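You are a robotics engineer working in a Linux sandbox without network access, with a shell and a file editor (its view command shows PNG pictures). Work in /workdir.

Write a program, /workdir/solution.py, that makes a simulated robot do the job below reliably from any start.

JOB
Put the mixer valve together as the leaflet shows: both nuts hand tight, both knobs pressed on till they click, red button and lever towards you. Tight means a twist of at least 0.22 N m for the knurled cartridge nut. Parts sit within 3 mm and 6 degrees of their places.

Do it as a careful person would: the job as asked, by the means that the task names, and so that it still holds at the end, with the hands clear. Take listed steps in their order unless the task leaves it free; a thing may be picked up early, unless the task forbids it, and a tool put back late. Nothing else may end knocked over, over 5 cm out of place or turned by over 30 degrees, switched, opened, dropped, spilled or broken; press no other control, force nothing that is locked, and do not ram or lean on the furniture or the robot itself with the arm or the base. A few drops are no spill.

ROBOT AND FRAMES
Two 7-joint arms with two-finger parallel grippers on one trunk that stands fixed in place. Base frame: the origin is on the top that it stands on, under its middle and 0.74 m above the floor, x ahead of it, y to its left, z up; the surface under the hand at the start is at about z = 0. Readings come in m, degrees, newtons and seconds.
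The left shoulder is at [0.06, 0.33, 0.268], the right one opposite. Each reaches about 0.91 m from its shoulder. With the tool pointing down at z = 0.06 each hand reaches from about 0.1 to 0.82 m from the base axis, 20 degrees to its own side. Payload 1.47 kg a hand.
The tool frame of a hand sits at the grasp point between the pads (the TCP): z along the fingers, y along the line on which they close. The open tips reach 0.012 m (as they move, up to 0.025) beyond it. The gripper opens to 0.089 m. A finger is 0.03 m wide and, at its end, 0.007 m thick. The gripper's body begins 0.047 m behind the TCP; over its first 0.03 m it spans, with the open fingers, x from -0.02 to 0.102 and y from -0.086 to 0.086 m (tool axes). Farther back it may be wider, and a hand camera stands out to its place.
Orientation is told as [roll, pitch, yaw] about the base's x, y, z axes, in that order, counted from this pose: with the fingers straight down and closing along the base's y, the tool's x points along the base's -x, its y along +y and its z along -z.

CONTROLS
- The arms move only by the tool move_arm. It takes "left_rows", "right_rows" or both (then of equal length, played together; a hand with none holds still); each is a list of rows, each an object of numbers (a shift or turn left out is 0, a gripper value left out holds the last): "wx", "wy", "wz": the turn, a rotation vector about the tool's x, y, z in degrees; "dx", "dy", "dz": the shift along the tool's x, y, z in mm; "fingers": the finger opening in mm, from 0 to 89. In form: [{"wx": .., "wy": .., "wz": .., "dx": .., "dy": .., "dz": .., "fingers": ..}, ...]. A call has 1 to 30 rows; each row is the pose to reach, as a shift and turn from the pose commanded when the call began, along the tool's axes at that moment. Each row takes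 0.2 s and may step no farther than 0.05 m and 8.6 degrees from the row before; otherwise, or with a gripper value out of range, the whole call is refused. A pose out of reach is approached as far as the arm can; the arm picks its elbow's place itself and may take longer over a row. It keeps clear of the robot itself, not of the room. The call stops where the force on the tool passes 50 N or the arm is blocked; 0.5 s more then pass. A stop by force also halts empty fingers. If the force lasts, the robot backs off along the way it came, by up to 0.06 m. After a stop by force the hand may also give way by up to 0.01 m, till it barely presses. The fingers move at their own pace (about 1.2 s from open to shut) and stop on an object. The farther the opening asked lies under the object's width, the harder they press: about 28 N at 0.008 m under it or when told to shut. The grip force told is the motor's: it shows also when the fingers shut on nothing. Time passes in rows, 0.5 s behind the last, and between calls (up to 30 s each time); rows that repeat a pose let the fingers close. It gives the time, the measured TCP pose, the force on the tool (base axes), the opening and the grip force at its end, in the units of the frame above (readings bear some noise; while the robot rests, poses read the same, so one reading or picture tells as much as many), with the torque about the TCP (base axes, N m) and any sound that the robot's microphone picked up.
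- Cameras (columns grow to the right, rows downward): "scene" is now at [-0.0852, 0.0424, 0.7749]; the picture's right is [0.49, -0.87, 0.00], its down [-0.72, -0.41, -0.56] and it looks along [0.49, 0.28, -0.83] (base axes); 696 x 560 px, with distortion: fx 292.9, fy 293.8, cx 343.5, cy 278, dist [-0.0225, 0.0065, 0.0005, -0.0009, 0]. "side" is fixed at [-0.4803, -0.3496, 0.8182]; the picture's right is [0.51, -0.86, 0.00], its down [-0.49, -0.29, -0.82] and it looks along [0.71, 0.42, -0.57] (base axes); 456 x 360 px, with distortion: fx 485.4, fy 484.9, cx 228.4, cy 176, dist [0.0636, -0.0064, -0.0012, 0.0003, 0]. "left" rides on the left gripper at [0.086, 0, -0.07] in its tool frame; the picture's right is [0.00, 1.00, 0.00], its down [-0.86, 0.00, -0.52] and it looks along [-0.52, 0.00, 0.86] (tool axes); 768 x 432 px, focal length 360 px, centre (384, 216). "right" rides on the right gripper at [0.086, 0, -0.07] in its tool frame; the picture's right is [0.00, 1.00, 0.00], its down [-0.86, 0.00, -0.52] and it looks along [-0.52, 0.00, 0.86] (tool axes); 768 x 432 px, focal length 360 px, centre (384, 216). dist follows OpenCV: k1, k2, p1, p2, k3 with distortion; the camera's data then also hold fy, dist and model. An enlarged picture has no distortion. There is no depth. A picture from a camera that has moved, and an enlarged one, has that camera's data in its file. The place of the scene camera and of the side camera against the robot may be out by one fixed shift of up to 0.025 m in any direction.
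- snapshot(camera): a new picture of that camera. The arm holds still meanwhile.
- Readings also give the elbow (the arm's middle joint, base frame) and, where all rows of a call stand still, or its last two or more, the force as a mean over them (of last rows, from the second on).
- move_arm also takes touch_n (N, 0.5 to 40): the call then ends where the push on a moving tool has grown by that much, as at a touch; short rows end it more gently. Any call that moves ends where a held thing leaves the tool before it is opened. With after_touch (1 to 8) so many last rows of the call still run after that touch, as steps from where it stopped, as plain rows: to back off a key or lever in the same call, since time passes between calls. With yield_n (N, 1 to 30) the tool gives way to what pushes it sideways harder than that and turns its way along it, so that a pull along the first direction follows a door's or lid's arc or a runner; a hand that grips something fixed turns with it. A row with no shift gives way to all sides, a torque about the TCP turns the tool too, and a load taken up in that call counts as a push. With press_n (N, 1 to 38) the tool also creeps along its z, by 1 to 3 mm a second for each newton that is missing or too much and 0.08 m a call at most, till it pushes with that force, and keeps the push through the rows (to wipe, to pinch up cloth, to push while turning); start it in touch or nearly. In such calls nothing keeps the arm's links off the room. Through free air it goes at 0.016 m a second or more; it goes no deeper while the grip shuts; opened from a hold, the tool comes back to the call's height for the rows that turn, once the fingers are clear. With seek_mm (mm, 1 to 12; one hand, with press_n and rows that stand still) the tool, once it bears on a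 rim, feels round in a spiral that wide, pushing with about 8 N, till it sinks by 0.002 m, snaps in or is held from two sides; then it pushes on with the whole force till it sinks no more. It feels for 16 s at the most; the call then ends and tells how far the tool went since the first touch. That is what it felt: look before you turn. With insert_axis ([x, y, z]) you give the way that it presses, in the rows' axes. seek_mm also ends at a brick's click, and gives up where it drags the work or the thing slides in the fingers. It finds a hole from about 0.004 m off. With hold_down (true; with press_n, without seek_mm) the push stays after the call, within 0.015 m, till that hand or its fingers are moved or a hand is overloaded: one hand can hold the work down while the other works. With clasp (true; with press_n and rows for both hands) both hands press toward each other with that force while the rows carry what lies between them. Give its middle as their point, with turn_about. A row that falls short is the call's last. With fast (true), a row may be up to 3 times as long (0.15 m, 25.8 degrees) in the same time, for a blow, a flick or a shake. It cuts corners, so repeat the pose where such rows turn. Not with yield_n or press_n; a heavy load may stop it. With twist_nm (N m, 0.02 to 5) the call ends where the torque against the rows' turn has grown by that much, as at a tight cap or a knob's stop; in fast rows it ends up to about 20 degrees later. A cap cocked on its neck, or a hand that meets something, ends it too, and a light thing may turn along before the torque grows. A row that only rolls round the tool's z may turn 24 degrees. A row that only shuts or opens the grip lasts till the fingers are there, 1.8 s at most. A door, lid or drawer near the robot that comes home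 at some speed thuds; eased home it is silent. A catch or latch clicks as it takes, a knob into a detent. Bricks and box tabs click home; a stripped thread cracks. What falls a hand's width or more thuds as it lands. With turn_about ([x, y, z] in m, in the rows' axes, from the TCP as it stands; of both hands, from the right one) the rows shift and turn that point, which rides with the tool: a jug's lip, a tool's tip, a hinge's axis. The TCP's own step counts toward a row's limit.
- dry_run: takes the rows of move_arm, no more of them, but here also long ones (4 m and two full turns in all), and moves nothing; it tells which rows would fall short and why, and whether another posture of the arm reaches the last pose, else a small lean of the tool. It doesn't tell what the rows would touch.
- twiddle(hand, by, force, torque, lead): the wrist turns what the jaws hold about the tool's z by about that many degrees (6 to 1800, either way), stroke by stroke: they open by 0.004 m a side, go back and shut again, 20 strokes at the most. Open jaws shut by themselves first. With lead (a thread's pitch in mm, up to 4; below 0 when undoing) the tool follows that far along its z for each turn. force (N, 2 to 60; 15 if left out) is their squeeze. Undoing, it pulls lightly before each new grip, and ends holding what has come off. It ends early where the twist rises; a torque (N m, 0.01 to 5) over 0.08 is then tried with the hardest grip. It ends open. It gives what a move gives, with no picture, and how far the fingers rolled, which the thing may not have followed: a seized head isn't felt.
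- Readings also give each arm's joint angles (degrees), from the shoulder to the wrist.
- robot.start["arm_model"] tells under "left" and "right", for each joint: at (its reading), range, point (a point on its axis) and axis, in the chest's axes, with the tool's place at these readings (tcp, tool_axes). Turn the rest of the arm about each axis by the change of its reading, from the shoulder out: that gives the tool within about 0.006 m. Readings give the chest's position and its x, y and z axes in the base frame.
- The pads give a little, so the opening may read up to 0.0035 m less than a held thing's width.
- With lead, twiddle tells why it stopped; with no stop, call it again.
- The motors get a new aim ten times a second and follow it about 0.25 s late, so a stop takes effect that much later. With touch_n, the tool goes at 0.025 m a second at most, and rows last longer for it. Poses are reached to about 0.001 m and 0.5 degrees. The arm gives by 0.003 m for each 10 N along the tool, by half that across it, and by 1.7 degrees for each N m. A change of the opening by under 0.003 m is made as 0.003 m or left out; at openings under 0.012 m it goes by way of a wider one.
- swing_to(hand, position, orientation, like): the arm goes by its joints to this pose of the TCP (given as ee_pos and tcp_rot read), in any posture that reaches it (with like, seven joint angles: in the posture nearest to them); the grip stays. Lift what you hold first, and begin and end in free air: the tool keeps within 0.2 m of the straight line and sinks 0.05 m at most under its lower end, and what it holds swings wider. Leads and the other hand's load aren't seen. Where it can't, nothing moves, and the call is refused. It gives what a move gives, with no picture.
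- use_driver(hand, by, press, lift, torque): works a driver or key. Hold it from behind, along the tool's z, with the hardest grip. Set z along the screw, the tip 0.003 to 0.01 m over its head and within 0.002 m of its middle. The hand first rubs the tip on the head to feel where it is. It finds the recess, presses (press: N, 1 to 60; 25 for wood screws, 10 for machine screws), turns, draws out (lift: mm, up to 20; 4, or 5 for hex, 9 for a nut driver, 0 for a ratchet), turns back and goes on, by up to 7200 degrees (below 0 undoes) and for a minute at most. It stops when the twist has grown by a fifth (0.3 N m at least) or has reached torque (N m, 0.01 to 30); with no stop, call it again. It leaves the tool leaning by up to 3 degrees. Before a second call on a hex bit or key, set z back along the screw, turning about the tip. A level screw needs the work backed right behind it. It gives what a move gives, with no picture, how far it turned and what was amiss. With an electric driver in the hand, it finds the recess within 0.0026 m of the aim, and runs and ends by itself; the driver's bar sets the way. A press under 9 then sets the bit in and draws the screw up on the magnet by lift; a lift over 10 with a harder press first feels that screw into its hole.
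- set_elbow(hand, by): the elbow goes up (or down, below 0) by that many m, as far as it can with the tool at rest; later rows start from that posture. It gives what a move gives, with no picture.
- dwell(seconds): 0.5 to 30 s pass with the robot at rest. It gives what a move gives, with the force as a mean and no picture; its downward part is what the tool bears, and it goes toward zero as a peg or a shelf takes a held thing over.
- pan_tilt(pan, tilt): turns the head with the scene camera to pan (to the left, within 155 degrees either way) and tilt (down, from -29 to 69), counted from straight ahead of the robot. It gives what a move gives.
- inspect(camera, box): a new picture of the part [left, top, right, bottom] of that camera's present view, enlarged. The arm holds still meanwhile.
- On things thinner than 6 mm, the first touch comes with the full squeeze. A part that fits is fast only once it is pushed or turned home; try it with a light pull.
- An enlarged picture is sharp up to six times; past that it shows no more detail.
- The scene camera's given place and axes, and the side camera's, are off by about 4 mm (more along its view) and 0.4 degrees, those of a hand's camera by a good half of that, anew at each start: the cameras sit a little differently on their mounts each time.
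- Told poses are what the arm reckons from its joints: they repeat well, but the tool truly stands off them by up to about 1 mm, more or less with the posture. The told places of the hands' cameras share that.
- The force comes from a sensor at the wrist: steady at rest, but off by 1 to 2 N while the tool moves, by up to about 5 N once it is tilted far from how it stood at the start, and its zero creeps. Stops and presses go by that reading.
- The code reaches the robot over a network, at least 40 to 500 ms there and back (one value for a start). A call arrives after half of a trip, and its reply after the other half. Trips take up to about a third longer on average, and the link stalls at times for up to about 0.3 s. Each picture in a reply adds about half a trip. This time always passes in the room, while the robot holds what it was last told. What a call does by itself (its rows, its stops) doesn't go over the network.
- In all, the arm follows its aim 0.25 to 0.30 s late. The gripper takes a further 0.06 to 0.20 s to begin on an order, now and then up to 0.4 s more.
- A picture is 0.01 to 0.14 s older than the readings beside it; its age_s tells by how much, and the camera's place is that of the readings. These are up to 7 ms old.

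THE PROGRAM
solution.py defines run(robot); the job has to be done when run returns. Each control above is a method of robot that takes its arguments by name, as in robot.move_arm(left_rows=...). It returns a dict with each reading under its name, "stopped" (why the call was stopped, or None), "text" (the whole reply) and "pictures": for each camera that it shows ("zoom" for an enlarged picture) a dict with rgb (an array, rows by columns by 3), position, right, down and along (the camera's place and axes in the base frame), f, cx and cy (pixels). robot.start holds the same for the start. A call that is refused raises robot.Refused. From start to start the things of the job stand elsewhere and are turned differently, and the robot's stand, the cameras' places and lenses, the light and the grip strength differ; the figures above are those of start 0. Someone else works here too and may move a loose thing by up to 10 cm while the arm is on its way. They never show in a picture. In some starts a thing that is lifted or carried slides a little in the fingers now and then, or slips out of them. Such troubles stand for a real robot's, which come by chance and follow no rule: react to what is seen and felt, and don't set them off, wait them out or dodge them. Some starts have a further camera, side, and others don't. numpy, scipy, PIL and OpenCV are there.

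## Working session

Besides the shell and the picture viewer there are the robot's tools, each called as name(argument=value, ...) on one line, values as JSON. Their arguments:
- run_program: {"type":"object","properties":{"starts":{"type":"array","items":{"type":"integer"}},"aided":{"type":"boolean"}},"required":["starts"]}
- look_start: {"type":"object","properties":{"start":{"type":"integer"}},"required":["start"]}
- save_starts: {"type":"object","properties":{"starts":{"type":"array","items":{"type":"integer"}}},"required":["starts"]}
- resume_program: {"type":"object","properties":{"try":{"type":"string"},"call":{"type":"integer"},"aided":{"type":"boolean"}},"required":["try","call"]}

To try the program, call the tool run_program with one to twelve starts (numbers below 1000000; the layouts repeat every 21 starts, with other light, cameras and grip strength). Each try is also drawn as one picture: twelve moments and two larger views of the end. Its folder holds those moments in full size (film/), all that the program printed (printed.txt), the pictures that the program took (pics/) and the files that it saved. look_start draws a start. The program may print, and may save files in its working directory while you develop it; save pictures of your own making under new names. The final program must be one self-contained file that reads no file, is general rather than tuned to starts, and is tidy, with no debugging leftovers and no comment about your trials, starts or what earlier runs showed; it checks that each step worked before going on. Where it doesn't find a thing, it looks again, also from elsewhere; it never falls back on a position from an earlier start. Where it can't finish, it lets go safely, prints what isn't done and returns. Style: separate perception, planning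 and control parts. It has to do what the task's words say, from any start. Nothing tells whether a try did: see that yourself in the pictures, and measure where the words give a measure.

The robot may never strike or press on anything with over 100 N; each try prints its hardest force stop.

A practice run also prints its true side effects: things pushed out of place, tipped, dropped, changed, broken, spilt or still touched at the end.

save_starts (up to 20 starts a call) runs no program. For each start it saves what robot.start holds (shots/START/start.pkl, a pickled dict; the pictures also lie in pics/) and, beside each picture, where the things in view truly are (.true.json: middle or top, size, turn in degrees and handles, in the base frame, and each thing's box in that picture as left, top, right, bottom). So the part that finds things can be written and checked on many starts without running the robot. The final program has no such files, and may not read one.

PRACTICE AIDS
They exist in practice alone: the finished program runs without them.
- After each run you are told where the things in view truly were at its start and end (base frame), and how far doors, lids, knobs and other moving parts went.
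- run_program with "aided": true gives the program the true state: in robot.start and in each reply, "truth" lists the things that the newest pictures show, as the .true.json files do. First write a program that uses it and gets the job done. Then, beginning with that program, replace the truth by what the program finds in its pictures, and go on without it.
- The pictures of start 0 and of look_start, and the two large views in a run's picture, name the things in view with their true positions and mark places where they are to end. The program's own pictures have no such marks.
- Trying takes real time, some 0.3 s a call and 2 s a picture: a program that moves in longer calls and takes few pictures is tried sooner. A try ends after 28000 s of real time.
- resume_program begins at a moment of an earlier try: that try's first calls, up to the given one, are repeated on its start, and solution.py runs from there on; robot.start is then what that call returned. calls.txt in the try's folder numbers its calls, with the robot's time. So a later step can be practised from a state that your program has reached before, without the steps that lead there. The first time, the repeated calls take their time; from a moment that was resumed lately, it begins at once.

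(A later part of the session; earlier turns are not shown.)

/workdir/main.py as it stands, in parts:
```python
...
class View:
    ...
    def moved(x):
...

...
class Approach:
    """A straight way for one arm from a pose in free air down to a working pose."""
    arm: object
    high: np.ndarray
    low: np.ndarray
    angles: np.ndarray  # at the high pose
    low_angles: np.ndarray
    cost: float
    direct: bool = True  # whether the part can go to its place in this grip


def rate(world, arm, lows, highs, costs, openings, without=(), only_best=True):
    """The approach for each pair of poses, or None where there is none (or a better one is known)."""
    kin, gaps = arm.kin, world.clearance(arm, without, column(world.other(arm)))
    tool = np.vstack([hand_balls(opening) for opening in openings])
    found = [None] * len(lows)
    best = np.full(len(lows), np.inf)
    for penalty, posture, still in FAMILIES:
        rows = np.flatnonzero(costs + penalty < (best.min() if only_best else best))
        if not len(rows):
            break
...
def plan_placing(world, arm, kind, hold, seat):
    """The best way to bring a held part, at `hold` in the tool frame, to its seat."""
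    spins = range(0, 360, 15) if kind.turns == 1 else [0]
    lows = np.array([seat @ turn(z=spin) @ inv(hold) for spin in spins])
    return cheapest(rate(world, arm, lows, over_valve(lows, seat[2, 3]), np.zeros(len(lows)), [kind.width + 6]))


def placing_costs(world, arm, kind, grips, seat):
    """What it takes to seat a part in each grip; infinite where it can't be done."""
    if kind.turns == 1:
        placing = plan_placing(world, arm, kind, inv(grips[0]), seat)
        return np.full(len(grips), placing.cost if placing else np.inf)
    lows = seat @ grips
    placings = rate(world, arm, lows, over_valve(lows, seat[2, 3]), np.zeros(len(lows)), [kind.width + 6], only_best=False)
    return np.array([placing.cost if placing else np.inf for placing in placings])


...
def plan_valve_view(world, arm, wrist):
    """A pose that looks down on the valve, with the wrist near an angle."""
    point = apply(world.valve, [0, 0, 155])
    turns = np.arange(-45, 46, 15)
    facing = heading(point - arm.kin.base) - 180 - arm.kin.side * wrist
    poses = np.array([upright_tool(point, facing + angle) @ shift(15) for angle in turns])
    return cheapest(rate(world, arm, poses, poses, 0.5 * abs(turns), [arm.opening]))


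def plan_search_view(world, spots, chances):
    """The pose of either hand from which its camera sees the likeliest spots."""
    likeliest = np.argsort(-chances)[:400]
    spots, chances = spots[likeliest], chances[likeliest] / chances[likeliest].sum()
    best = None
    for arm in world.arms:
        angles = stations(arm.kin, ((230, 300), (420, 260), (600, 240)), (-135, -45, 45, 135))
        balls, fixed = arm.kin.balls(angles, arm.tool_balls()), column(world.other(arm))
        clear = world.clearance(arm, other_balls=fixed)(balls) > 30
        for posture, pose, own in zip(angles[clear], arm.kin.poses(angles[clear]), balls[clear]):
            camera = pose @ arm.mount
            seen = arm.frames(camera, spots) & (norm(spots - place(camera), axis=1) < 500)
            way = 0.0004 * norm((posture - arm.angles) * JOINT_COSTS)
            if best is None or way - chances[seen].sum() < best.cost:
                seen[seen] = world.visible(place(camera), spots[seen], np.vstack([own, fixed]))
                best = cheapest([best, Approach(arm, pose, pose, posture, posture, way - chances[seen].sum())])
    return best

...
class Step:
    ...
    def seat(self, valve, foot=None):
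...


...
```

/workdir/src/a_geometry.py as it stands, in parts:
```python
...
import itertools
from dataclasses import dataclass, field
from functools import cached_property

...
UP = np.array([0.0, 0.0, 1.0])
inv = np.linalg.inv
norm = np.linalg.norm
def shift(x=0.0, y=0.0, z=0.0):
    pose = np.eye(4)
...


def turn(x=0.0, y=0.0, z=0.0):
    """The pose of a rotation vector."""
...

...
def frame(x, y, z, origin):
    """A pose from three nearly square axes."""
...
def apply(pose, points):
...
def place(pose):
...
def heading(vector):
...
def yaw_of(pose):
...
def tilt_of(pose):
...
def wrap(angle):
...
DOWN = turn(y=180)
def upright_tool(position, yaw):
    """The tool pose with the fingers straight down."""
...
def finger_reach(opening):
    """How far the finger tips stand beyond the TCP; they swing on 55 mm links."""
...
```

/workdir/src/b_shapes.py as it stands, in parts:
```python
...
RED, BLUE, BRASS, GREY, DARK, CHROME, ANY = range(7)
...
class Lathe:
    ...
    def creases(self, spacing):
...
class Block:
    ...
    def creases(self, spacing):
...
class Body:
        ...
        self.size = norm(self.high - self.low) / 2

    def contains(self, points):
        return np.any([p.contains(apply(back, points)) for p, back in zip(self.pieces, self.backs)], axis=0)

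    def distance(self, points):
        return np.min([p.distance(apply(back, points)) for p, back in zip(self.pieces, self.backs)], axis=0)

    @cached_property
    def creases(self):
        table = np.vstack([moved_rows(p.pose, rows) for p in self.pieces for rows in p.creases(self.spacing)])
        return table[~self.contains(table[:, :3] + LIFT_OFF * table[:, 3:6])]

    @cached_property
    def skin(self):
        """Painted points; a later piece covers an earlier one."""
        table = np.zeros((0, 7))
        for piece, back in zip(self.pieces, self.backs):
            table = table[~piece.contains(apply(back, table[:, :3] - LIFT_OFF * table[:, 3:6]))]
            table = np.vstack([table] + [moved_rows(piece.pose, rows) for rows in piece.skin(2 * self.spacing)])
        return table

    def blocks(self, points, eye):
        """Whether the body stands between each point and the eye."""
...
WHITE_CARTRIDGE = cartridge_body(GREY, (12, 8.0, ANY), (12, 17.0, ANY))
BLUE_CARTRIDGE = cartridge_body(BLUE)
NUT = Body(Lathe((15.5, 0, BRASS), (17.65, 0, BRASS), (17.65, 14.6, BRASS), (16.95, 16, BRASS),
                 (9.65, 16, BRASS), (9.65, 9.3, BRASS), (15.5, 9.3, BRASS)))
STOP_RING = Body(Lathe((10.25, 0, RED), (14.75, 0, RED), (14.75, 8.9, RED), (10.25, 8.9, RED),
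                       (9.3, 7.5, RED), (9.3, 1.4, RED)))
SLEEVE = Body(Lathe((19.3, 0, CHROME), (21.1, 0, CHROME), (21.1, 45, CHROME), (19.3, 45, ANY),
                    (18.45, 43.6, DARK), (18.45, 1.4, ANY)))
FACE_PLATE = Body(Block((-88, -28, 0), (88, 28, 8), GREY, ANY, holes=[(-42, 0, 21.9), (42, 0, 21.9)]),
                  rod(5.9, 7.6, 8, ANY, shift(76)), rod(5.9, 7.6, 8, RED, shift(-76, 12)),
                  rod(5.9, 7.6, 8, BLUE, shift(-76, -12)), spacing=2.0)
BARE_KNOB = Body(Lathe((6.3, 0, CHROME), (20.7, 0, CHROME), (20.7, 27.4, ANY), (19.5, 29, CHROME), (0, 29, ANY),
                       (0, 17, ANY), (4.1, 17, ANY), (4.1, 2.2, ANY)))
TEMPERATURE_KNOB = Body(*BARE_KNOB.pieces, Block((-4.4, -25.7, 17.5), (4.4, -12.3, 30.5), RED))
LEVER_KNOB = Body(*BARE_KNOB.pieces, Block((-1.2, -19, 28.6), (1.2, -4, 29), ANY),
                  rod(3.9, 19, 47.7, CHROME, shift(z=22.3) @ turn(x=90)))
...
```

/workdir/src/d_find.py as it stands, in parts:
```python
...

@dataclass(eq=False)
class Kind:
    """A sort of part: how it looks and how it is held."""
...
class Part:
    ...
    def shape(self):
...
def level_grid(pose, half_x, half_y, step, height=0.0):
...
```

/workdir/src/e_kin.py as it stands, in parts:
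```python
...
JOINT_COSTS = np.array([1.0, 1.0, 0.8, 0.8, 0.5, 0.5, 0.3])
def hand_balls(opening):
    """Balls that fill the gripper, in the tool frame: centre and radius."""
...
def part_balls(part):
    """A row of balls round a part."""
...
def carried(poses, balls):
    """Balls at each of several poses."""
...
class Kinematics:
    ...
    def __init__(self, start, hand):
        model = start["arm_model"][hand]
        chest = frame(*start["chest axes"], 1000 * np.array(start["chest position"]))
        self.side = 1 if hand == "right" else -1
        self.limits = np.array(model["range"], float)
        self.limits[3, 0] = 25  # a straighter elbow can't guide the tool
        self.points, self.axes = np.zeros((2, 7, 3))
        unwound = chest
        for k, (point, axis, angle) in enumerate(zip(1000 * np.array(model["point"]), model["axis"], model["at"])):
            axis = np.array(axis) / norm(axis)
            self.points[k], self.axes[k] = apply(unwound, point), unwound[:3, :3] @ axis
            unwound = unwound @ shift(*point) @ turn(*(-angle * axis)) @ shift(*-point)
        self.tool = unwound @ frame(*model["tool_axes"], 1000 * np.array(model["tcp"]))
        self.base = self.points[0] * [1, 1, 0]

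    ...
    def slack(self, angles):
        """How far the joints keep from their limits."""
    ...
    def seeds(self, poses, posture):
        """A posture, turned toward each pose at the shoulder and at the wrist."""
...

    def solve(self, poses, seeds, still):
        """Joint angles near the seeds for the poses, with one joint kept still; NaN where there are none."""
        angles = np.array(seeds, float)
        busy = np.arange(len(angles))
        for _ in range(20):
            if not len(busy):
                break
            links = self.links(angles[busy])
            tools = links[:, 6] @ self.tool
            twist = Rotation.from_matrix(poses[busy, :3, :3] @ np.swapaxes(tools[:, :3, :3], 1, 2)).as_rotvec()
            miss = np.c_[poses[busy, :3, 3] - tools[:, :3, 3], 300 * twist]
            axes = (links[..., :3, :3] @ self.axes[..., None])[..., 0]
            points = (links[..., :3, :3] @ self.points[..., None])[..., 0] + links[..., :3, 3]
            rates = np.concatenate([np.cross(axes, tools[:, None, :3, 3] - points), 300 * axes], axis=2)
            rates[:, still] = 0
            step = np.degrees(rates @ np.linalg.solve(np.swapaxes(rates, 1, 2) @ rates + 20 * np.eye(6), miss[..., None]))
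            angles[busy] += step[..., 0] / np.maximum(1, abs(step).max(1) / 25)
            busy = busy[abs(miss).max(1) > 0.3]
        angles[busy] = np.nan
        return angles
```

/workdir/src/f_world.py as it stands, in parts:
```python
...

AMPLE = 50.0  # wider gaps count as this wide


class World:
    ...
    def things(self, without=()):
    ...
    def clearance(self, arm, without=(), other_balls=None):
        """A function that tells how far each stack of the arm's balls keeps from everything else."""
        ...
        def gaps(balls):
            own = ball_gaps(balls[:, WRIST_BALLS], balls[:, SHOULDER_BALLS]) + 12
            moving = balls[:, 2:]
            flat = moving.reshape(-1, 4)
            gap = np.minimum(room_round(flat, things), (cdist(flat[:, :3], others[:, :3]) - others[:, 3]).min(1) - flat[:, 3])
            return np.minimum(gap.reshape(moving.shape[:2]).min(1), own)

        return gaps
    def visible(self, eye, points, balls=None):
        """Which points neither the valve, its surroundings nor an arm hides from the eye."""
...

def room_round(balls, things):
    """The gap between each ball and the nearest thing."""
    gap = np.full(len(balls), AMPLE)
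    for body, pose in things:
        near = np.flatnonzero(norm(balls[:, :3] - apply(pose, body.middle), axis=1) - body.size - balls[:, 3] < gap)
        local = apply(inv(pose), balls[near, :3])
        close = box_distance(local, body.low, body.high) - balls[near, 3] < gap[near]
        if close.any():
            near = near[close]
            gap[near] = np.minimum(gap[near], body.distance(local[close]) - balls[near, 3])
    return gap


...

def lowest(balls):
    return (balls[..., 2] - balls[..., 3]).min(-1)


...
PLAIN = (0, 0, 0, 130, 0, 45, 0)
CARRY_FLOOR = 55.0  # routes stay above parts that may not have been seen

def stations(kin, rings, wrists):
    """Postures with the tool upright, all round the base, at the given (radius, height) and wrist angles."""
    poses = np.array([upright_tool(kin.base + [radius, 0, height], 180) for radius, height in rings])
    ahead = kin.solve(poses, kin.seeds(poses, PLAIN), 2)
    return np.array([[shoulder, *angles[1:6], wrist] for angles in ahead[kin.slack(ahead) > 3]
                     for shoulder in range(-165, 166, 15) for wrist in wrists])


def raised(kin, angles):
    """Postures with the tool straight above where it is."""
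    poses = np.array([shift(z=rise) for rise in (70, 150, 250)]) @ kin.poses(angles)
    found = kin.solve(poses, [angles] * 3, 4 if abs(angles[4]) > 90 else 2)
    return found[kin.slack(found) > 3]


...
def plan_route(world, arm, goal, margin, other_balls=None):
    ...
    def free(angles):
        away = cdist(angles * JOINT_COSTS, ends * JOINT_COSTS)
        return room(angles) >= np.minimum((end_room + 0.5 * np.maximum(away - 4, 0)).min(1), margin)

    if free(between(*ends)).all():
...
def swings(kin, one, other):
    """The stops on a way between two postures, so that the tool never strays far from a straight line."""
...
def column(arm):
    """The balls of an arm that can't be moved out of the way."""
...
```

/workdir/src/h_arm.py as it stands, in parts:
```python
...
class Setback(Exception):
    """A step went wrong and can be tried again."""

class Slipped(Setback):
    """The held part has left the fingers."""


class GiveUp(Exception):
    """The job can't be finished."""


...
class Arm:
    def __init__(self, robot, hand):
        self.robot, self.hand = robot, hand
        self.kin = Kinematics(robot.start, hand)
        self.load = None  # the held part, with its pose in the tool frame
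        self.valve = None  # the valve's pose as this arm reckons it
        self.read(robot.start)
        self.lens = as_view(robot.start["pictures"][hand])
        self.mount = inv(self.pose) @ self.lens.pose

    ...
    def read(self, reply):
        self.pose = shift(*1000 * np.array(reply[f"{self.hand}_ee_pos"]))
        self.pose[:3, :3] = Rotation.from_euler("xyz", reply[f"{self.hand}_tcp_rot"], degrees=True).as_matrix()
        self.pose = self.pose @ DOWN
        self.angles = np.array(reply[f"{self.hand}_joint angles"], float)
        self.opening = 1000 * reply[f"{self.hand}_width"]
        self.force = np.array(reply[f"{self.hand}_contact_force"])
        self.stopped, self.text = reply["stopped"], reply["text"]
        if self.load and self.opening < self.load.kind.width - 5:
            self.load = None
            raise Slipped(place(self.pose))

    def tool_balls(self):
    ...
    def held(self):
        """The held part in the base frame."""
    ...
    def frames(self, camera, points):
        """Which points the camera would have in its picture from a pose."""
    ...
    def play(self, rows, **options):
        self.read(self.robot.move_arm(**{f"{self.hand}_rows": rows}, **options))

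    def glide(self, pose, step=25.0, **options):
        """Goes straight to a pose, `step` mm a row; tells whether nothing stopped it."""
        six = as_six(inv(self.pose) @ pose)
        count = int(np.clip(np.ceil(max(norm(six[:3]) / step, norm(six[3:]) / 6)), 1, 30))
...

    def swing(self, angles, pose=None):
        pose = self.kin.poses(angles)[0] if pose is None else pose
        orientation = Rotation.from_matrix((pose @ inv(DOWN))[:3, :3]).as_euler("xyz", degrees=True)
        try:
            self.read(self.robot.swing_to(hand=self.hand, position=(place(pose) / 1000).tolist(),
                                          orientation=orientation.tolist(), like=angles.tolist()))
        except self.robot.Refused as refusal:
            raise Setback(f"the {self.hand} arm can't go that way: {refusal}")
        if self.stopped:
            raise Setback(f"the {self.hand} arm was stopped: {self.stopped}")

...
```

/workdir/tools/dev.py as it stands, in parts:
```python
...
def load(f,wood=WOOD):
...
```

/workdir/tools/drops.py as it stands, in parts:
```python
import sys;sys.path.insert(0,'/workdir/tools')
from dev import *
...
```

```bash
cd /workdir; cp -r src /tmp/src_bak_018; python3 - <<'E'
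import re
def sub(f,a,b,n=1):
    s=open(f).read();assert s.count(a)>=1,(f,a);open(f,'w').write(s.replace(a,b) if n==0 else s.replace(a,b,n))
f='src/a_geometry.py'
sub(f,"from dataclasses import dataclass, field\nfrom functools import cached_property","from dataclasses import dataclass\nfrom functools import cached_property, lru_cache")
f='src/e_kin.py'
sub(f,"        self.limits[3, 0] = 25  # a straighter elbow can't guide the tool\n",
"        self.limits[3, 0] = 25  # a straighter elbow or wrist can't guide the tool\n        self.limits[5] = 5, 150\n")
sub(f,'''    def solve(self, poses, seeds, still):
        """Joint angles near the seeds for the poses, with one joint kept still; NaN where there are none."""''',
'''    def solve(self, poses, seeds):
        """Joint angles near the seeds for the poses, with the upper arm's twist kept; NaN where there are none."""''')
sub(f,'''            rates[:, still] = 0
            step = np.degrees(rates @ np.linalg.solve(np.swapaxes(rates, 1, 2) @ rates + 20 * np.eye(6), miss[..., None]))
''','''            rates[:, 2] = 0
            damped = np.swapaxes(rates, 1, 2) @ rates + 20 * np.eye(6)
            step = np.degrees(rates @ np.linalg.solve(damped, miss[..., None]))
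''')
f='src/f_world.py'
sub(f,"kin.seeds(poses, PLAIN), 2)","kin.seeds(poses, PLAIN))")
sub(f,"[angles] * 3, 4 if abs(angles[4]) > 90 else 2)","[angles] * 3)")
sub(f,"CARRY_FLOOR = 55.0","CARRY_FLOOR = 60.0")
sub(f,'''            gap = np.minimum(room_round(flat, things), (cdist(flat[:, :3], others[:, :3]) - others[:, 3]).min(1) - flat[:, 3])
            return np.minimum(gap.reshape(moving.shape[:2]).min(1), own)
''','''            to_other = (cdist(flat[:, :3], others[:, :3]) - others[:, 3]).min(1) - flat[:, 3]
            return np.minimum(np.minimum(room_round(flat, things), to_other).reshape(moving.shape[:2]).min(1), own)
''')
sub(f,'''        return room(angles) >= np.minimum((end_room + 0.5 * np.maximum(away - 4, 0)).min(1), margin)
''','''        needed = np.minimum((end_room + 0.5 * np.maximum(away - 4, 0)).min(1), margin)
        return (room(angles) >= needed) & ~(arm.shuns(angles) & (away[:, 0] > 10))
''')
E
cat > src/g_plan.py <<'E'
# =============================================================================
# Planning: ways to hold a part
# =============================================================================

DETOUR = 70.0  # the cost of setting a part down and taking it anew
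MOST_LEAN = 53.0  # of the tool from the vertical


@dataclass
class Grips:
    """Tool poses in a part's frame that hold it across one width."""
    poses: np.ndarray
    costs: np.ndarray
    width: float

    def only(self, rows):
        return Grips(self.poses[rows], self.costs[rows], self.width)

    def spun(self, turns):
        return Grips(np.vstack([pose @ self.poses for pose in turns]), np.tile(self.costs, len(turns)), self.width)

    @property
    def openings(self):
        return self.width + SPARE, self.width

    def balls(self, pose):
        """The hand's balls, open and shut, with the part at a pose."""
        return carried(pose @ self.poses, np.vstack([hand_balls(opening) for opening in self.openings]))


def top_grip(kind, spin, along=0.0, rise=0.0):
    """The tool pose that holds a part from straight above, in the part's frame."""
    return shift(along, 0, kind.tips + rise + finger_reach(kind.width)) @ turn(z=spin) @ DOWN


def top_grips(kind, rises):
    """The grips in which a part can go onto the valve."""
    spin, along, rise = np.array(list(itertools.product(kind.spins, kind.alongs, rises))).T
    costs = 0.3 * abs(along) + 3 * rise + 0.1 * abs(wrap(2 * (spin - kind.spins[0]))) * (kind.turns > 1)
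    return Grips(np.array([top_grip(kind, *choice) for choice in zip(spin, along, rise)]), costs, kind.width)


def side_grips(kind, width, bottom, top):
    """Grips across a stretch of a part, from all directions. The longer the pads touch it, the better."""
    tip = finger_reach(width)
    spots = np.array([shift(x, 0, z) for x in range(-20, 21, 4) for z in np.arange(bottom - 15.5, top + 16, 2)])
    poses = np.vstack([spots @ DOWN @ turn(y=lean) @ shift(z=-tip) for lean in range(-165, 181, 15)])
    line = carried(inv(poses), np.outer(np.arange(bottom + 0.5, top), [0, 0, 1, 0]))
    aside, depth = abs(line[..., 0]), tip - line[..., 2]
    margins = np.clip(np.minimum(14.5 - aside, depth) / 5, 0, 1) * (depth < 30)
    touch = margins.sum(1)
    sound = (touch > 3) & ~((aside < 20) & (depth > 34)).any(1)
    grips = Grips(poses, 3 * np.maximum(14 - touch, 0), width).only(sound)
    spins = kind.spins if kind is PLATE else range(0, 360, 15)
    return grips.spun([shift(along) @ turn(z=spin) for along in kind.alongs for spin in spins])


def end_grips(kind):
    """Grips between a round part's foot and its top."""
    length = kind.core.high[2]
    poses = [shift(z=length / 2) @ turn(x=side) @ shift(x, 0, depth - finger_reach(length))
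             for side in (90, -90) for x in (-9, 0, 9) for depth in (5, 9)]
    return Grips(np.array(poses), np.full(len(poses), 20.0), length).spun([turn(z=s) for s in range(0, 360, 15)])


@lru_cache(maxsize=None)
def other_grips(kind):
    """The grips in which a part can only be turned over or moved."""
    return [side_grips(kind, *band) for band in kind.bands] + ([] if kind is PLATE else [end_grips(kind)])


def best_stances(kind, grips, most_lean, margin):
    """For each grip: the direction in the part that points up when it is set down as near upright as may be,
    and how often it then has to be taken again."""
    backs = -grips.poses[:, :3, 2]
    sides = backs * [1, 1, 0] + [1e-6, 0, 0]
    balls = swollen(grips.balls(shift()), 8)
    ups, takes = np.tile(UP, (len(backs), 1)), np.full(len(backs), np.inf)
    stances_open = [(UP, 1), (-UP, 1 if kind.reversible else 3), (sides / norm(sides, axis=1)[:, None], 2)]
    for up, count in stances_open[:1 if kind is PLATE else 3]:
        up = np.broadcast_to(up, backs.shape)
        floor, core_floor = ((up @ body.corners.T).min(1) for body in (kind.body, kind.core))
        hand_floor = ((balls[..., :3] * up[:, None]).sum(-1) - balls[..., 3]).min(1)
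        fits = ((backs * up).sum(1) > np.cos(np.radians(most_lean))) & (hand_floor > floor + margin)
        fits &= (floor > core_floor - 2.5) & (count < takes)
        ups[fits], takes[fits] = up[fits], count
    return ups, takes


def squared(part):
    """The part's pose; a round one is turned about its axis so that grips line up with the level."""
    axis, body = part.pose[:3, 2], part.kind.body
    if part.kind.turns > 1:
        return part.pose
    axis = -axis if part.kind.reversible and axis[2] < 0 else axis
    tilt = np.degrees(np.arccos(np.clip(axis[2], -1, 1)))
    stance = turn(z=heading(axis)) @ turn(y=tilt) @ turn(z=-15 * round(heading(axis) / 15))
    return shift(*part.middle) @ stance @ shift(*-body.middle)


def usable(part, grips):
    """The grips that come from above, keep off the bench and meet nothing that sticks out of the part."""
    grips = grips.only((part.pose @ grips.poses)[:, 2, 2] < -np.cos(np.radians(MOST_LEAN)))
    grips = grips.only(lowest(swollen(grips.balls(part.pose), 6)) > 1)
    corners = part.kind.body.corners
    x, y, z, _ = np.moveaxis(carried(inv(grips.poses), np.c_[corners, np.zeros(len(corners))]), -1, 0)
    in_the_way = (abs(y) > grips.width / 2 + 0.8) & (abs(x) < 17) & (z < finger_reach(grips.width) + 1.5)
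    return grips.only(~in_the_way.any(1))


def shortlist(part, grips, things):
    """For each direction of the hand the best grip that keeps clear of things, with the cost of its detours."""
    grips = usable(part, grips)
    leans = np.degrees(np.arccos(np.clip(-(part.pose @ grips.poses)[:, 2, 2], -1, 1)))
    grips.costs = grips.costs + 0.4 * leans + DETOUR * best_stances(part.kind, grips, MOST_LEAN, 1)[1]
    grips = grips.only(np.isfinite(grips.costs))
    balls = grips.balls(part.pose)
    room = room_round(balls.reshape(-1, 4), things).reshape(balls.shape[:2]).min(1, initial=AMPLE)
    order = np.argsort(grips.costs + cramped(room))
    order = order[room[order] > 0.5]
    return grips.only(order[np.unique(grips.poses[order, :3, :3].round(2) + 0.0, axis=0, return_index=True)[1]])


# =============================================================================
# Planning: grasps, placings and views
# =============================================================================

TWISTS = ((0, 0), (35, 14), (-35, 14), (70, 40), (-70, 40))  # of the upper arm, with their costs
BACK_OFF = 90.0  # from a grasp up to the pose that looks at it
HOVER = 135.0  # height of a part's foot while it is carried over the valve


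@dataclass
class Approach:
    """A straight way for one arm from a pose in free air down to a working pose."""
    arm: object
    high: np.ndarray
    low: np.ndarray
    angles: np.ndarray  # at the high pose
    low_angles: np.ndarray
    cost: float
    width: float = 0.0  # of the part between the pads
    direct: bool = False  # whether the part can go to its place in this grip

    @property
    def at_hand(self):
        return abs(self.angles - self.arm.angles).max() < 20


def cramped(room):
    return 40 * np.exp(-np.maximum(room, 0) / 8)


def rate(world, arm, lows, highs, costs, openings, without=(), only_best=True):
    """The approach for each pair of poses, or None where there is none (or a better one is known)."""
    kin, gaps = arm.kin, world.clearance(arm, without, column(world.other(arm)))
    tool = np.vstack([hand_balls(opening) for opening in openings])
    found = [None] * len(lows)
    best = np.full(len(lows), np.inf)
    for twist, penalty in TWISTS:
        rows = np.flatnonzero(costs + penalty < (best.min(initial=np.inf) if only_best else best))
        if not len(rows):
            break
        low = kin.solve(lows[rows], kin.seeds(lows[rows], np.add(PLAIN, [0, 0, twist, 0, 0, 0, 0])))
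        rows, low = rows[kin.slack(low) > 7], low[kin.slack(low) > 7]
        high = kin.solve(highs[rows], low)
        sound = (kin.slack(high) > 7) & (abs(high - low).max(1) < 45) & (abs(low[:, 4]) < 100) & ~arm.shuns(high)
        rows, low, high = rows[sound], low[sound], high[sound]
        if not len(rows):
            continue
        room = np.full(len(rows), AMPLE)
        for share in (0, 0.15, 0.5, 1):
            balls = swollen(kin.balls(low + share * (high - low), tool), 3)
            room = np.minimum(room, np.minimum(gaps(balls), lowest(balls[:, balls[0, :, 3] > BULKY])))
        total = (costs[rows] + penalty + cramped(room)
                 + 25 * np.exp((7 - np.minimum(kin.slack(low), kin.slack(high))) / 8)
                 + 0.06 * norm((high - arm.angles) * JOINT_COSTS, axis=1) + 15 * (abs(high - arm.angles).max(1) >= 20))
        for k in np.flatnonzero((room > 0.5) & (total < best[rows])):
            row = rows[k]
            best[row], found[row] = total[k], Approach(arm, highs[row], lows[row], high[k], low[k], total[k])
    return found


def cheapest(approaches):
    return min((a for a in approaches if a), key=lambda a: a.cost, default=None)


def rate_on_valve(world, arm, lows, foot, opening, **options):
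    """Approaches from above to tool poses at a part whose foot is at a height on the valve."""
    return rate(world, arm, lows, shift(z=HOVER - foot) @ lows, np.zeros(len(lows)), [opening], **options)


def plan_placing(world, arm, kind, hold, seat):
    """The best way to bring a held part, at `hold` in the tool frame, to its seat."""
    spins = range(0, 360, 15) if kind.turns == 1 else [0]
    lows = np.array([seat @ turn(z=spin) @ inv(hold) for spin in spins])
    return cheapest(rate_on_valve(world, arm, lows, seat[2, 3], kind.width + 6))


def plan_fastening(world, part, tool, opening):
    """The best way for either hand to a tool pose on a part, in the valve's frame, turned in any way."""
    turns = np.array([tool @ turn(z=spin) for spin in range(0, 360, 15)])
    return cheapest(approach for arm in world.arms for approach in rate_on_valve(
        world, arm, arm.valve @ turns, part.pose[2, 3], opening, without=[part]))


def placing_costs(world, arm, kind, grips, seat):
    """What it takes to seat a part in each grip; infinite where it can't be done."""
    if kind.turns == 1:
        placings = [plan_placing(world, arm, kind, inv(top_grip(kind, 0)), seat)] * len(grips.poses)
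    else:
        placings = rate_on_valve(world, arm, seat @ grips.poses, seat[2, 3], kind.width + 6, only_best=False)
    return np.array([placing.cost if placing else np.inf for placing in placings])


def looking_poses(part, lows):
    """Poses behind the grasps from which the hand's camera has the whole part in view."""
    highs = lows @ shift(z=-BACK_OFF)
    if part.kind is PLATE:
        highs[:, :3, 3] += highs[:, :3, 0] * ((inv(highs) @ np.r_[part.middle, 1])[:, :1] + 25)
    return highs


def plan_grasp(world, part, seat, without=()):
    """The best approach of either arm to a part; with a seat, one that brings it there in the fewest steps."""
    without, kind, found = (part, *without), part.kind, []
    part = Part(kind, squared(part))

    def consider(arm, grips, detours):
        lows = part.pose @ grips.poses
        approaches = rate(world, arm, lows, looking_poses(part, lows), grips.costs + detours, grips.openings, without)
        for approach, detour in zip(approaches, detours):
            if approach:
                approach.width, approach.direct = grips.width, detour < DETOUR
                found.append(approach)

    grips = usable(part, top_grips(kind, (0, 2, 4) if tilt_of(part.pose) > 2 else (0,)))
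    for arm in world.arms if len(grips.poses) else ():
        placing = np.full(len(grips.poses), np.inf) if seat is None else placing_costs(world, arm, kind, grips, seat)
        consider(arm, grips, np.minimum(0.4 * placing, DETOUR))
    if not found or cheapest(found).cost > DETOUR + 30:
        for grips in other_grips(kind):
            grips = shortlist(part, grips, world.things(without))
            grips.costs -= DETOUR
            for arm in world.arms:
                consider(arm, grips, np.full(len(grips.poses), DETOUR))
    return cheapest(found)


def plan_set_down(world, arm, shunned):
    """The best way to set the held part on a free spot near the valve, away from the shunned points."""
    kind, hold = arm.load.kind, arm.load.pose
    grip = Grips(inv(hold)[None], np.zeros(1), arm.span)
    up = best_stances(kind, grip, MOST_LEAN + 12, -2.5)[0][0]
    stance = turn(y=-np.degrees(np.arccos(up[2]))) @ turn(z=-heading(up))
    stance = shift(*-apply(stance, kind.core.middle)[:2], -Part(kind, stance).bottom) @ stance
    spots = level_grid(world.valve @ shift(y=-110), 330, 210, 20).reshape(-1, 3)
    poses = [shift(*spot) @ turn(z=yaw_of(world.valve)) for spot in spots]
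    balls = carried(np.array(poses), part_balls(Part(kind, stance)))
    room = room_round(balls.reshape(-1, 4), world.things(), 90).reshape(balls.shape[:2]).min(1)
    reach = cdist(spots, [a.kin.base for a in world.arms])
    costs = -0.6 * room + 0.03 * norm(spots - place(world.valve), axis=1) + 0.3 * np.maximum(360 - reach.min(1), 0)
    for point in shunned:
        costs[norm(spots - point * [1, 1, 0], axis=1) < 60 + kind.body.size] = np.inf
    order = [k for k in np.argsort(costs) if room[k] > 12 and np.isfinite(costs[k])]
    spins = range(0, 360, 180 if kind is PLATE else 30)
    for batch in (order[:20], order[20:200:5]):
        lows = np.array([poses[k] @ turn(z=spin) @ stance @ inv(hold) for k in batch for spin in spins])
        approach = batch and cheapest(rate(world, arm, lows, lows @ shift(z=-BACK_OFF),
                                           np.repeat(costs[batch], len(spins)), grip.openings))
        if approach:
            return approach
    return None


def plan_valve_view(world, arm, wrist):
    """A pose that looks down on the valve, with the wrist near an angle."""
    point = apply(world.valve, [0, 0, 155])
    turns = np.arange(-45, 46, 15)
    facing = heading(point - arm.kin.base) - 180 - arm.kin.side * wrist
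    poses = np.array([upright_tool(point, facing + angle) @ shift(15) for angle in turns])
    return cheapest(rate(world, arm, poses, poses, 0.5 * abs(turns), [arm.opening]))


def plan_part_view(world, part, earlier=()):
    """A pose of either hand that looks down on a part, from another side than the earlier eyes."""
    height, aside, yaw = np.array(list(itertools.product((125, 180), (20, 75, 130), range(0, 360, 30)))).T
    poses = np.array([upright_tool(part.middle + h * UP, y) @ shift(x) for h, x, y in zip(height, aside, yaw)])
    points = apply(part.pose, part.kind.body.corners[::8])
    found = []
    for arm in world.arms:
        eyes, fixed = (poses @ arm.mount)[:, :3, 3], column(world.other(arm))
        hidden = np.array([1 - world.visible(eye, points, fixed).mean() for eye in eyes])
        costs = 0.2 * (height - 125) + 0.2 * aside + 120 * hidden
        for eye in earlier:
            costs += 0.6 * np.maximum(120 - norm(eyes - eye, axis=1), 0)
        found += rate(world, arm, poses, poses, costs, [arm.opening])
    return cheapest(found)


def plan_search_view(world, spots, chances):
    """The pose of either hand from which its camera sees the likeliest spots."""
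    likeliest = np.argsort(-chances)[:400]
    spots, chances = spots[likeliest], chances[likeliest] / chances[likeliest].sum()
    best = None
    for arm in world.arms:
        angles = stations(arm.kin, ((230, 300), (420, 260), (600, 240)), (-135, -45, 45, 135))
        balls, fixed = arm.kin.balls(angles, arm.tool_balls()), column(world.other(arm))
        clear = (world.clearance(arm, other_balls=fixed)(balls) > 30) & ~arm.shuns(angles)
        for posture, pose, own in zip(angles[clear], arm.kin.poses(angles[clear]), balls[clear]):
            camera = pose @ arm.mount
            seen = arm.frames(camera, spots) & (norm(spots - place(camera), axis=1) < 500)
            way = 0.0004 * norm((posture - arm.angles) * JOINT_COSTS)
            if best is None or way - chances[seen].sum() < best.cost:
                seen[seen] = world.visible(place(camera), spots[seen], np.vstack([own, fixed]))
                best = cheapest([best, Approach(arm, pose, pose, posture, posture, way - chances[seen].sum())])
    return best
E
python3 - <<'E'
def sub(f,a,b,n=1):
    s=open(f).read();assert s.count(a)>=1,(f,a);open(f,'w').write(s.replace(a,b) if n==0 else s.replace(a,b,n))
import os;os.chdir('/workdir')
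f='src/f_world.py'
sub(f,'''def room_round(balls, things):
    """The gap between each ball and the nearest thing."""
    gap = np.full(len(balls), AMPLE)
''','''def room_round(balls, things, most=AMPLE):
    """The gap between each ball and the nearest thing."""
    gap = np.full(len(balls), float(most))
''')
sub(f,"AMPLE = 50.0  # wider gaps count as this wide\n","AMPLE = 50.0  # wider gaps count as this wide\nBULKY = 20.0  # balls wider than this fill the arm and the gripper's body, and only roughly\n")
sub(f,'''def lowest(balls):
''','''def swollen(balls, margin):
    return balls + [0, 0, 0, margin] * (balls[..., 3:] > BULKY)


def lowest(balls):
''')
f='src/b_shapes.py'
sub(f,'''    @cached_property
    def skin(self):
''','''    @cached_property
    def corners(self):
        """A few points that outline the body."""
        return self.creases[np.unique((self.creases[:, :3] / 4).round(), axis=0, return_index=True)[1], :3]

    @cached_property
    def skin(self):
''')
f='src/d_find.py'
s=open(f).read()
a=s.index('@dataclass(eq=False)\nclass Kind');b=s.index('@dataclass(eq=False)\nclass Part')
s=s[:a].rstrip('\n')+'''
SPARE = 13.0  # the fingers open this much wider than a part


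@dataclass(eq=False)
class Kind:
    """A sort of part: how it looks and how it is held."""
    name: str
    body: Body
    key: tuple  # the paint that gives it away: (paint, height, blob radius)
    bands: tuple  # the stretches by which it may be held, the usual one first: (width, bottom, top)
    tips: float  # height of the finger tips on the part in the usual grip
    turns: int = 1  # how many turns about the upright look different
    spins: tuple = tuple(range(0, 360, 15))  # turns of the hand in the usual grip
    alongs: tuple = (0,)  # places along its x at which it may be held

    @property
    def width(self):
        return self.bands[0][0]

    @property
    def core(self):
        """The body without a knob's button or lever."""
        return BARE_KNOB if self.body in (TEMPERATURE_KNOB, LEVER_KNOB) else self.body

    @property
    def reversible(self):
        return self.body in (SLEEVE, STOP_RING)


CARTRIDGE_BANDS = ((18.1, 27, 41), (24.0, 3, 26))
KNOB_GRIP = {"bands": ((41.4, 0, 27),), "tips": 11.0, "spins": (90, 60, 75, 105, 120, 240, 255, 270, 285, 300)}
WHITE = Kind("white cartridge", WHITE_CARTRIDGE, (GREY, 32, 7), CARTRIDGE_BANDS, 29.0)
FLOW = Kind("blue cartridge", BLUE_CARTRIDGE, (BLUE, 24, 8), CARTRIDGE_BANDS, 29.0)
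NUTS = Kind("cartridge nut", NUT, (BRASS, 13, 12), ((35.0, 0, 15),), 5.5)
RING = Kind("stop ring", STOP_RING, (RED, 7, 10), ((29.6, 0, 9),), 2.0)
SLEEVES = Kind("sleeve", SLEEVE, (DARK, 45, 12), ((42.3, 0, 45),), 27.0)
PLATE = Kind("face plate", FACE_PLATE, (GREY, 10, 30), ((56.0, 0, 8),), 1.5, 40, (0, 180), (0, -20, 20, -40, 40))
KNOB = Kind("temperature knob", TEMPERATURE_KNOB, (GREY, 29, 12), turns=18, **KNOB_GRIP)
LEVER = Kind("lever knob", LEVER_KNOB, (GREY, 29, 12), turns=24, **KNOB_GRIP)
KINDS = (WHITE, FLOW, NUTS, RING, SLEEVES, PLATE, KNOB, LEVER)


'''+s[b:]
open(f,'w').write(s)
f='src/h_arm.py'
sub(f,'''class Slipped(Setback):
    """The held part has left the fingers."""
''','''class Slipped(Setback):
    """The held part has left the fingers."""

    def __init__(self, part):
        super().__init__(f"the {part.kind.name} slipped from the fingers")
        self.part = part
''')
sub(f,'''        self.valve = None  # the valve's pose as this arm reckons it
''','''        self.span = 0.0  # its width between the pads
        self.valve = None  # the valve's pose as this arm reckons it
        self.shunned = []  # postures that it couldn't get to
        self.clicked = False
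''')
sub(f,'''        self.force = np.array(reply[f"{self.hand}_contact_force"])
        self.stopped, self.text = reply["stopped"], reply["text"]
        if self.load and self.opening < self.load.kind.width - 5:
            self.load = None
            raise Slipped(place(self.pose))
''','''        self.stopped = reply["stopped"] or ""
        self.clicked |= any(sound in str(reply.get("heard")) for sound in ("snap", "click"))
        if self.load and (self.opening < self.span - 5 or "left the tool" in self.stopped):
            part, self.load = self.held(), None
            raise Slipped(part)

    def shuns(self, angles):
        return (abs(angles[:, None] - np.reshape(self.shunned, (-1, 7))).max(-1) < 8).any(1)
''')
sub(f,'''        self.read(self.robot.move_arm(**{f"{self.hand}_rows": rows}, **options))
''','''        try:
            self.read(self.robot.move_arm(**{f"{self.hand}_rows": rows}, **options))
        except self.robot.Refused as refusal:
            raise Setback(f"the {self.hand} arm can't make that move: {refusal}")
''')
s=open(f).read()
a=s.index('    def swing(self')
s=s[:a]+'''    def swing(self, angles):
        pose = self.kin.poses(angles)[0]
        orientation = Rotation.from_matrix((pose @ inv(DOWN))[:3, :3]).as_euler("xyz", degrees=True)
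        try:
            self.read(self.robot.swing_to(hand=self.hand, position=(place(pose) / 1000).tolist(),
                                          orientation=orientation.tolist(), like=angles.tolist()))
        except self.robot.Refused as refusal:
            self.stopped = str(refusal)
        if self.stopped:
            self.shunned.append(angles)
            raise Setback(f"the {self.hand} arm can't go that way: {self.stopped}")

    def follow(self, route):
        for one, other in zip(route, route[1:]):
            if abs(other - one).max() > 0.2:
                for stop in swings(self.kin, one, other):
                    self.swing(stop)

    def twiddle(self, by, lead, torque):
        """Turns what is between the jaws; tells how far, and whether the twist rose to the torque."""
        reply = self.robot.twiddle(hand=self.hand, by=by, force=25, torque=torque, lead=lead)
        self.read(reply)
        return abs(reply["fingers rolled"]), "rose to the torque" in self.stopped
'''
open(f,'w').write(s)
E
grep -rn "fingers rolled" runs/0*/calls.txt runs/0*/printed.txt 2>/dev/null | cut -c1-200 | head -3
```

```text
runs/008_start0/printed.txt:1:tw 68.0 [365.9 111.1  99.4] [-0.4, -0.1, 45.3] F [0.2, -0.2, 0.1] M [0.03, 0.02, 0.01] w 0.0525 0.1 None ['fingers rolled: 360.0', 'strokes: 3']
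runs/008_start0/printed.txt:5:tw 97.9 [365.7 110.8  97.9] [-0.7, -0.1, 44.9] F [0.2, -0.3, -0.2] M [0.04, 0.03, 0.01] w 0.0525 0.1 None ['fingers rolled: 360.0', 'strokes: 3']
runs/008_start0/printed.txt:9:tw 127.4 [366.5 111.2  96.4] [-0.6, -0.1, 44.6] F [0.3, 0.0, -0.3] M [0.0, 0.04, 0.0] w 0.0525 0.0 None ['fingers rolled: 360.0', 'strokes: 3']
```

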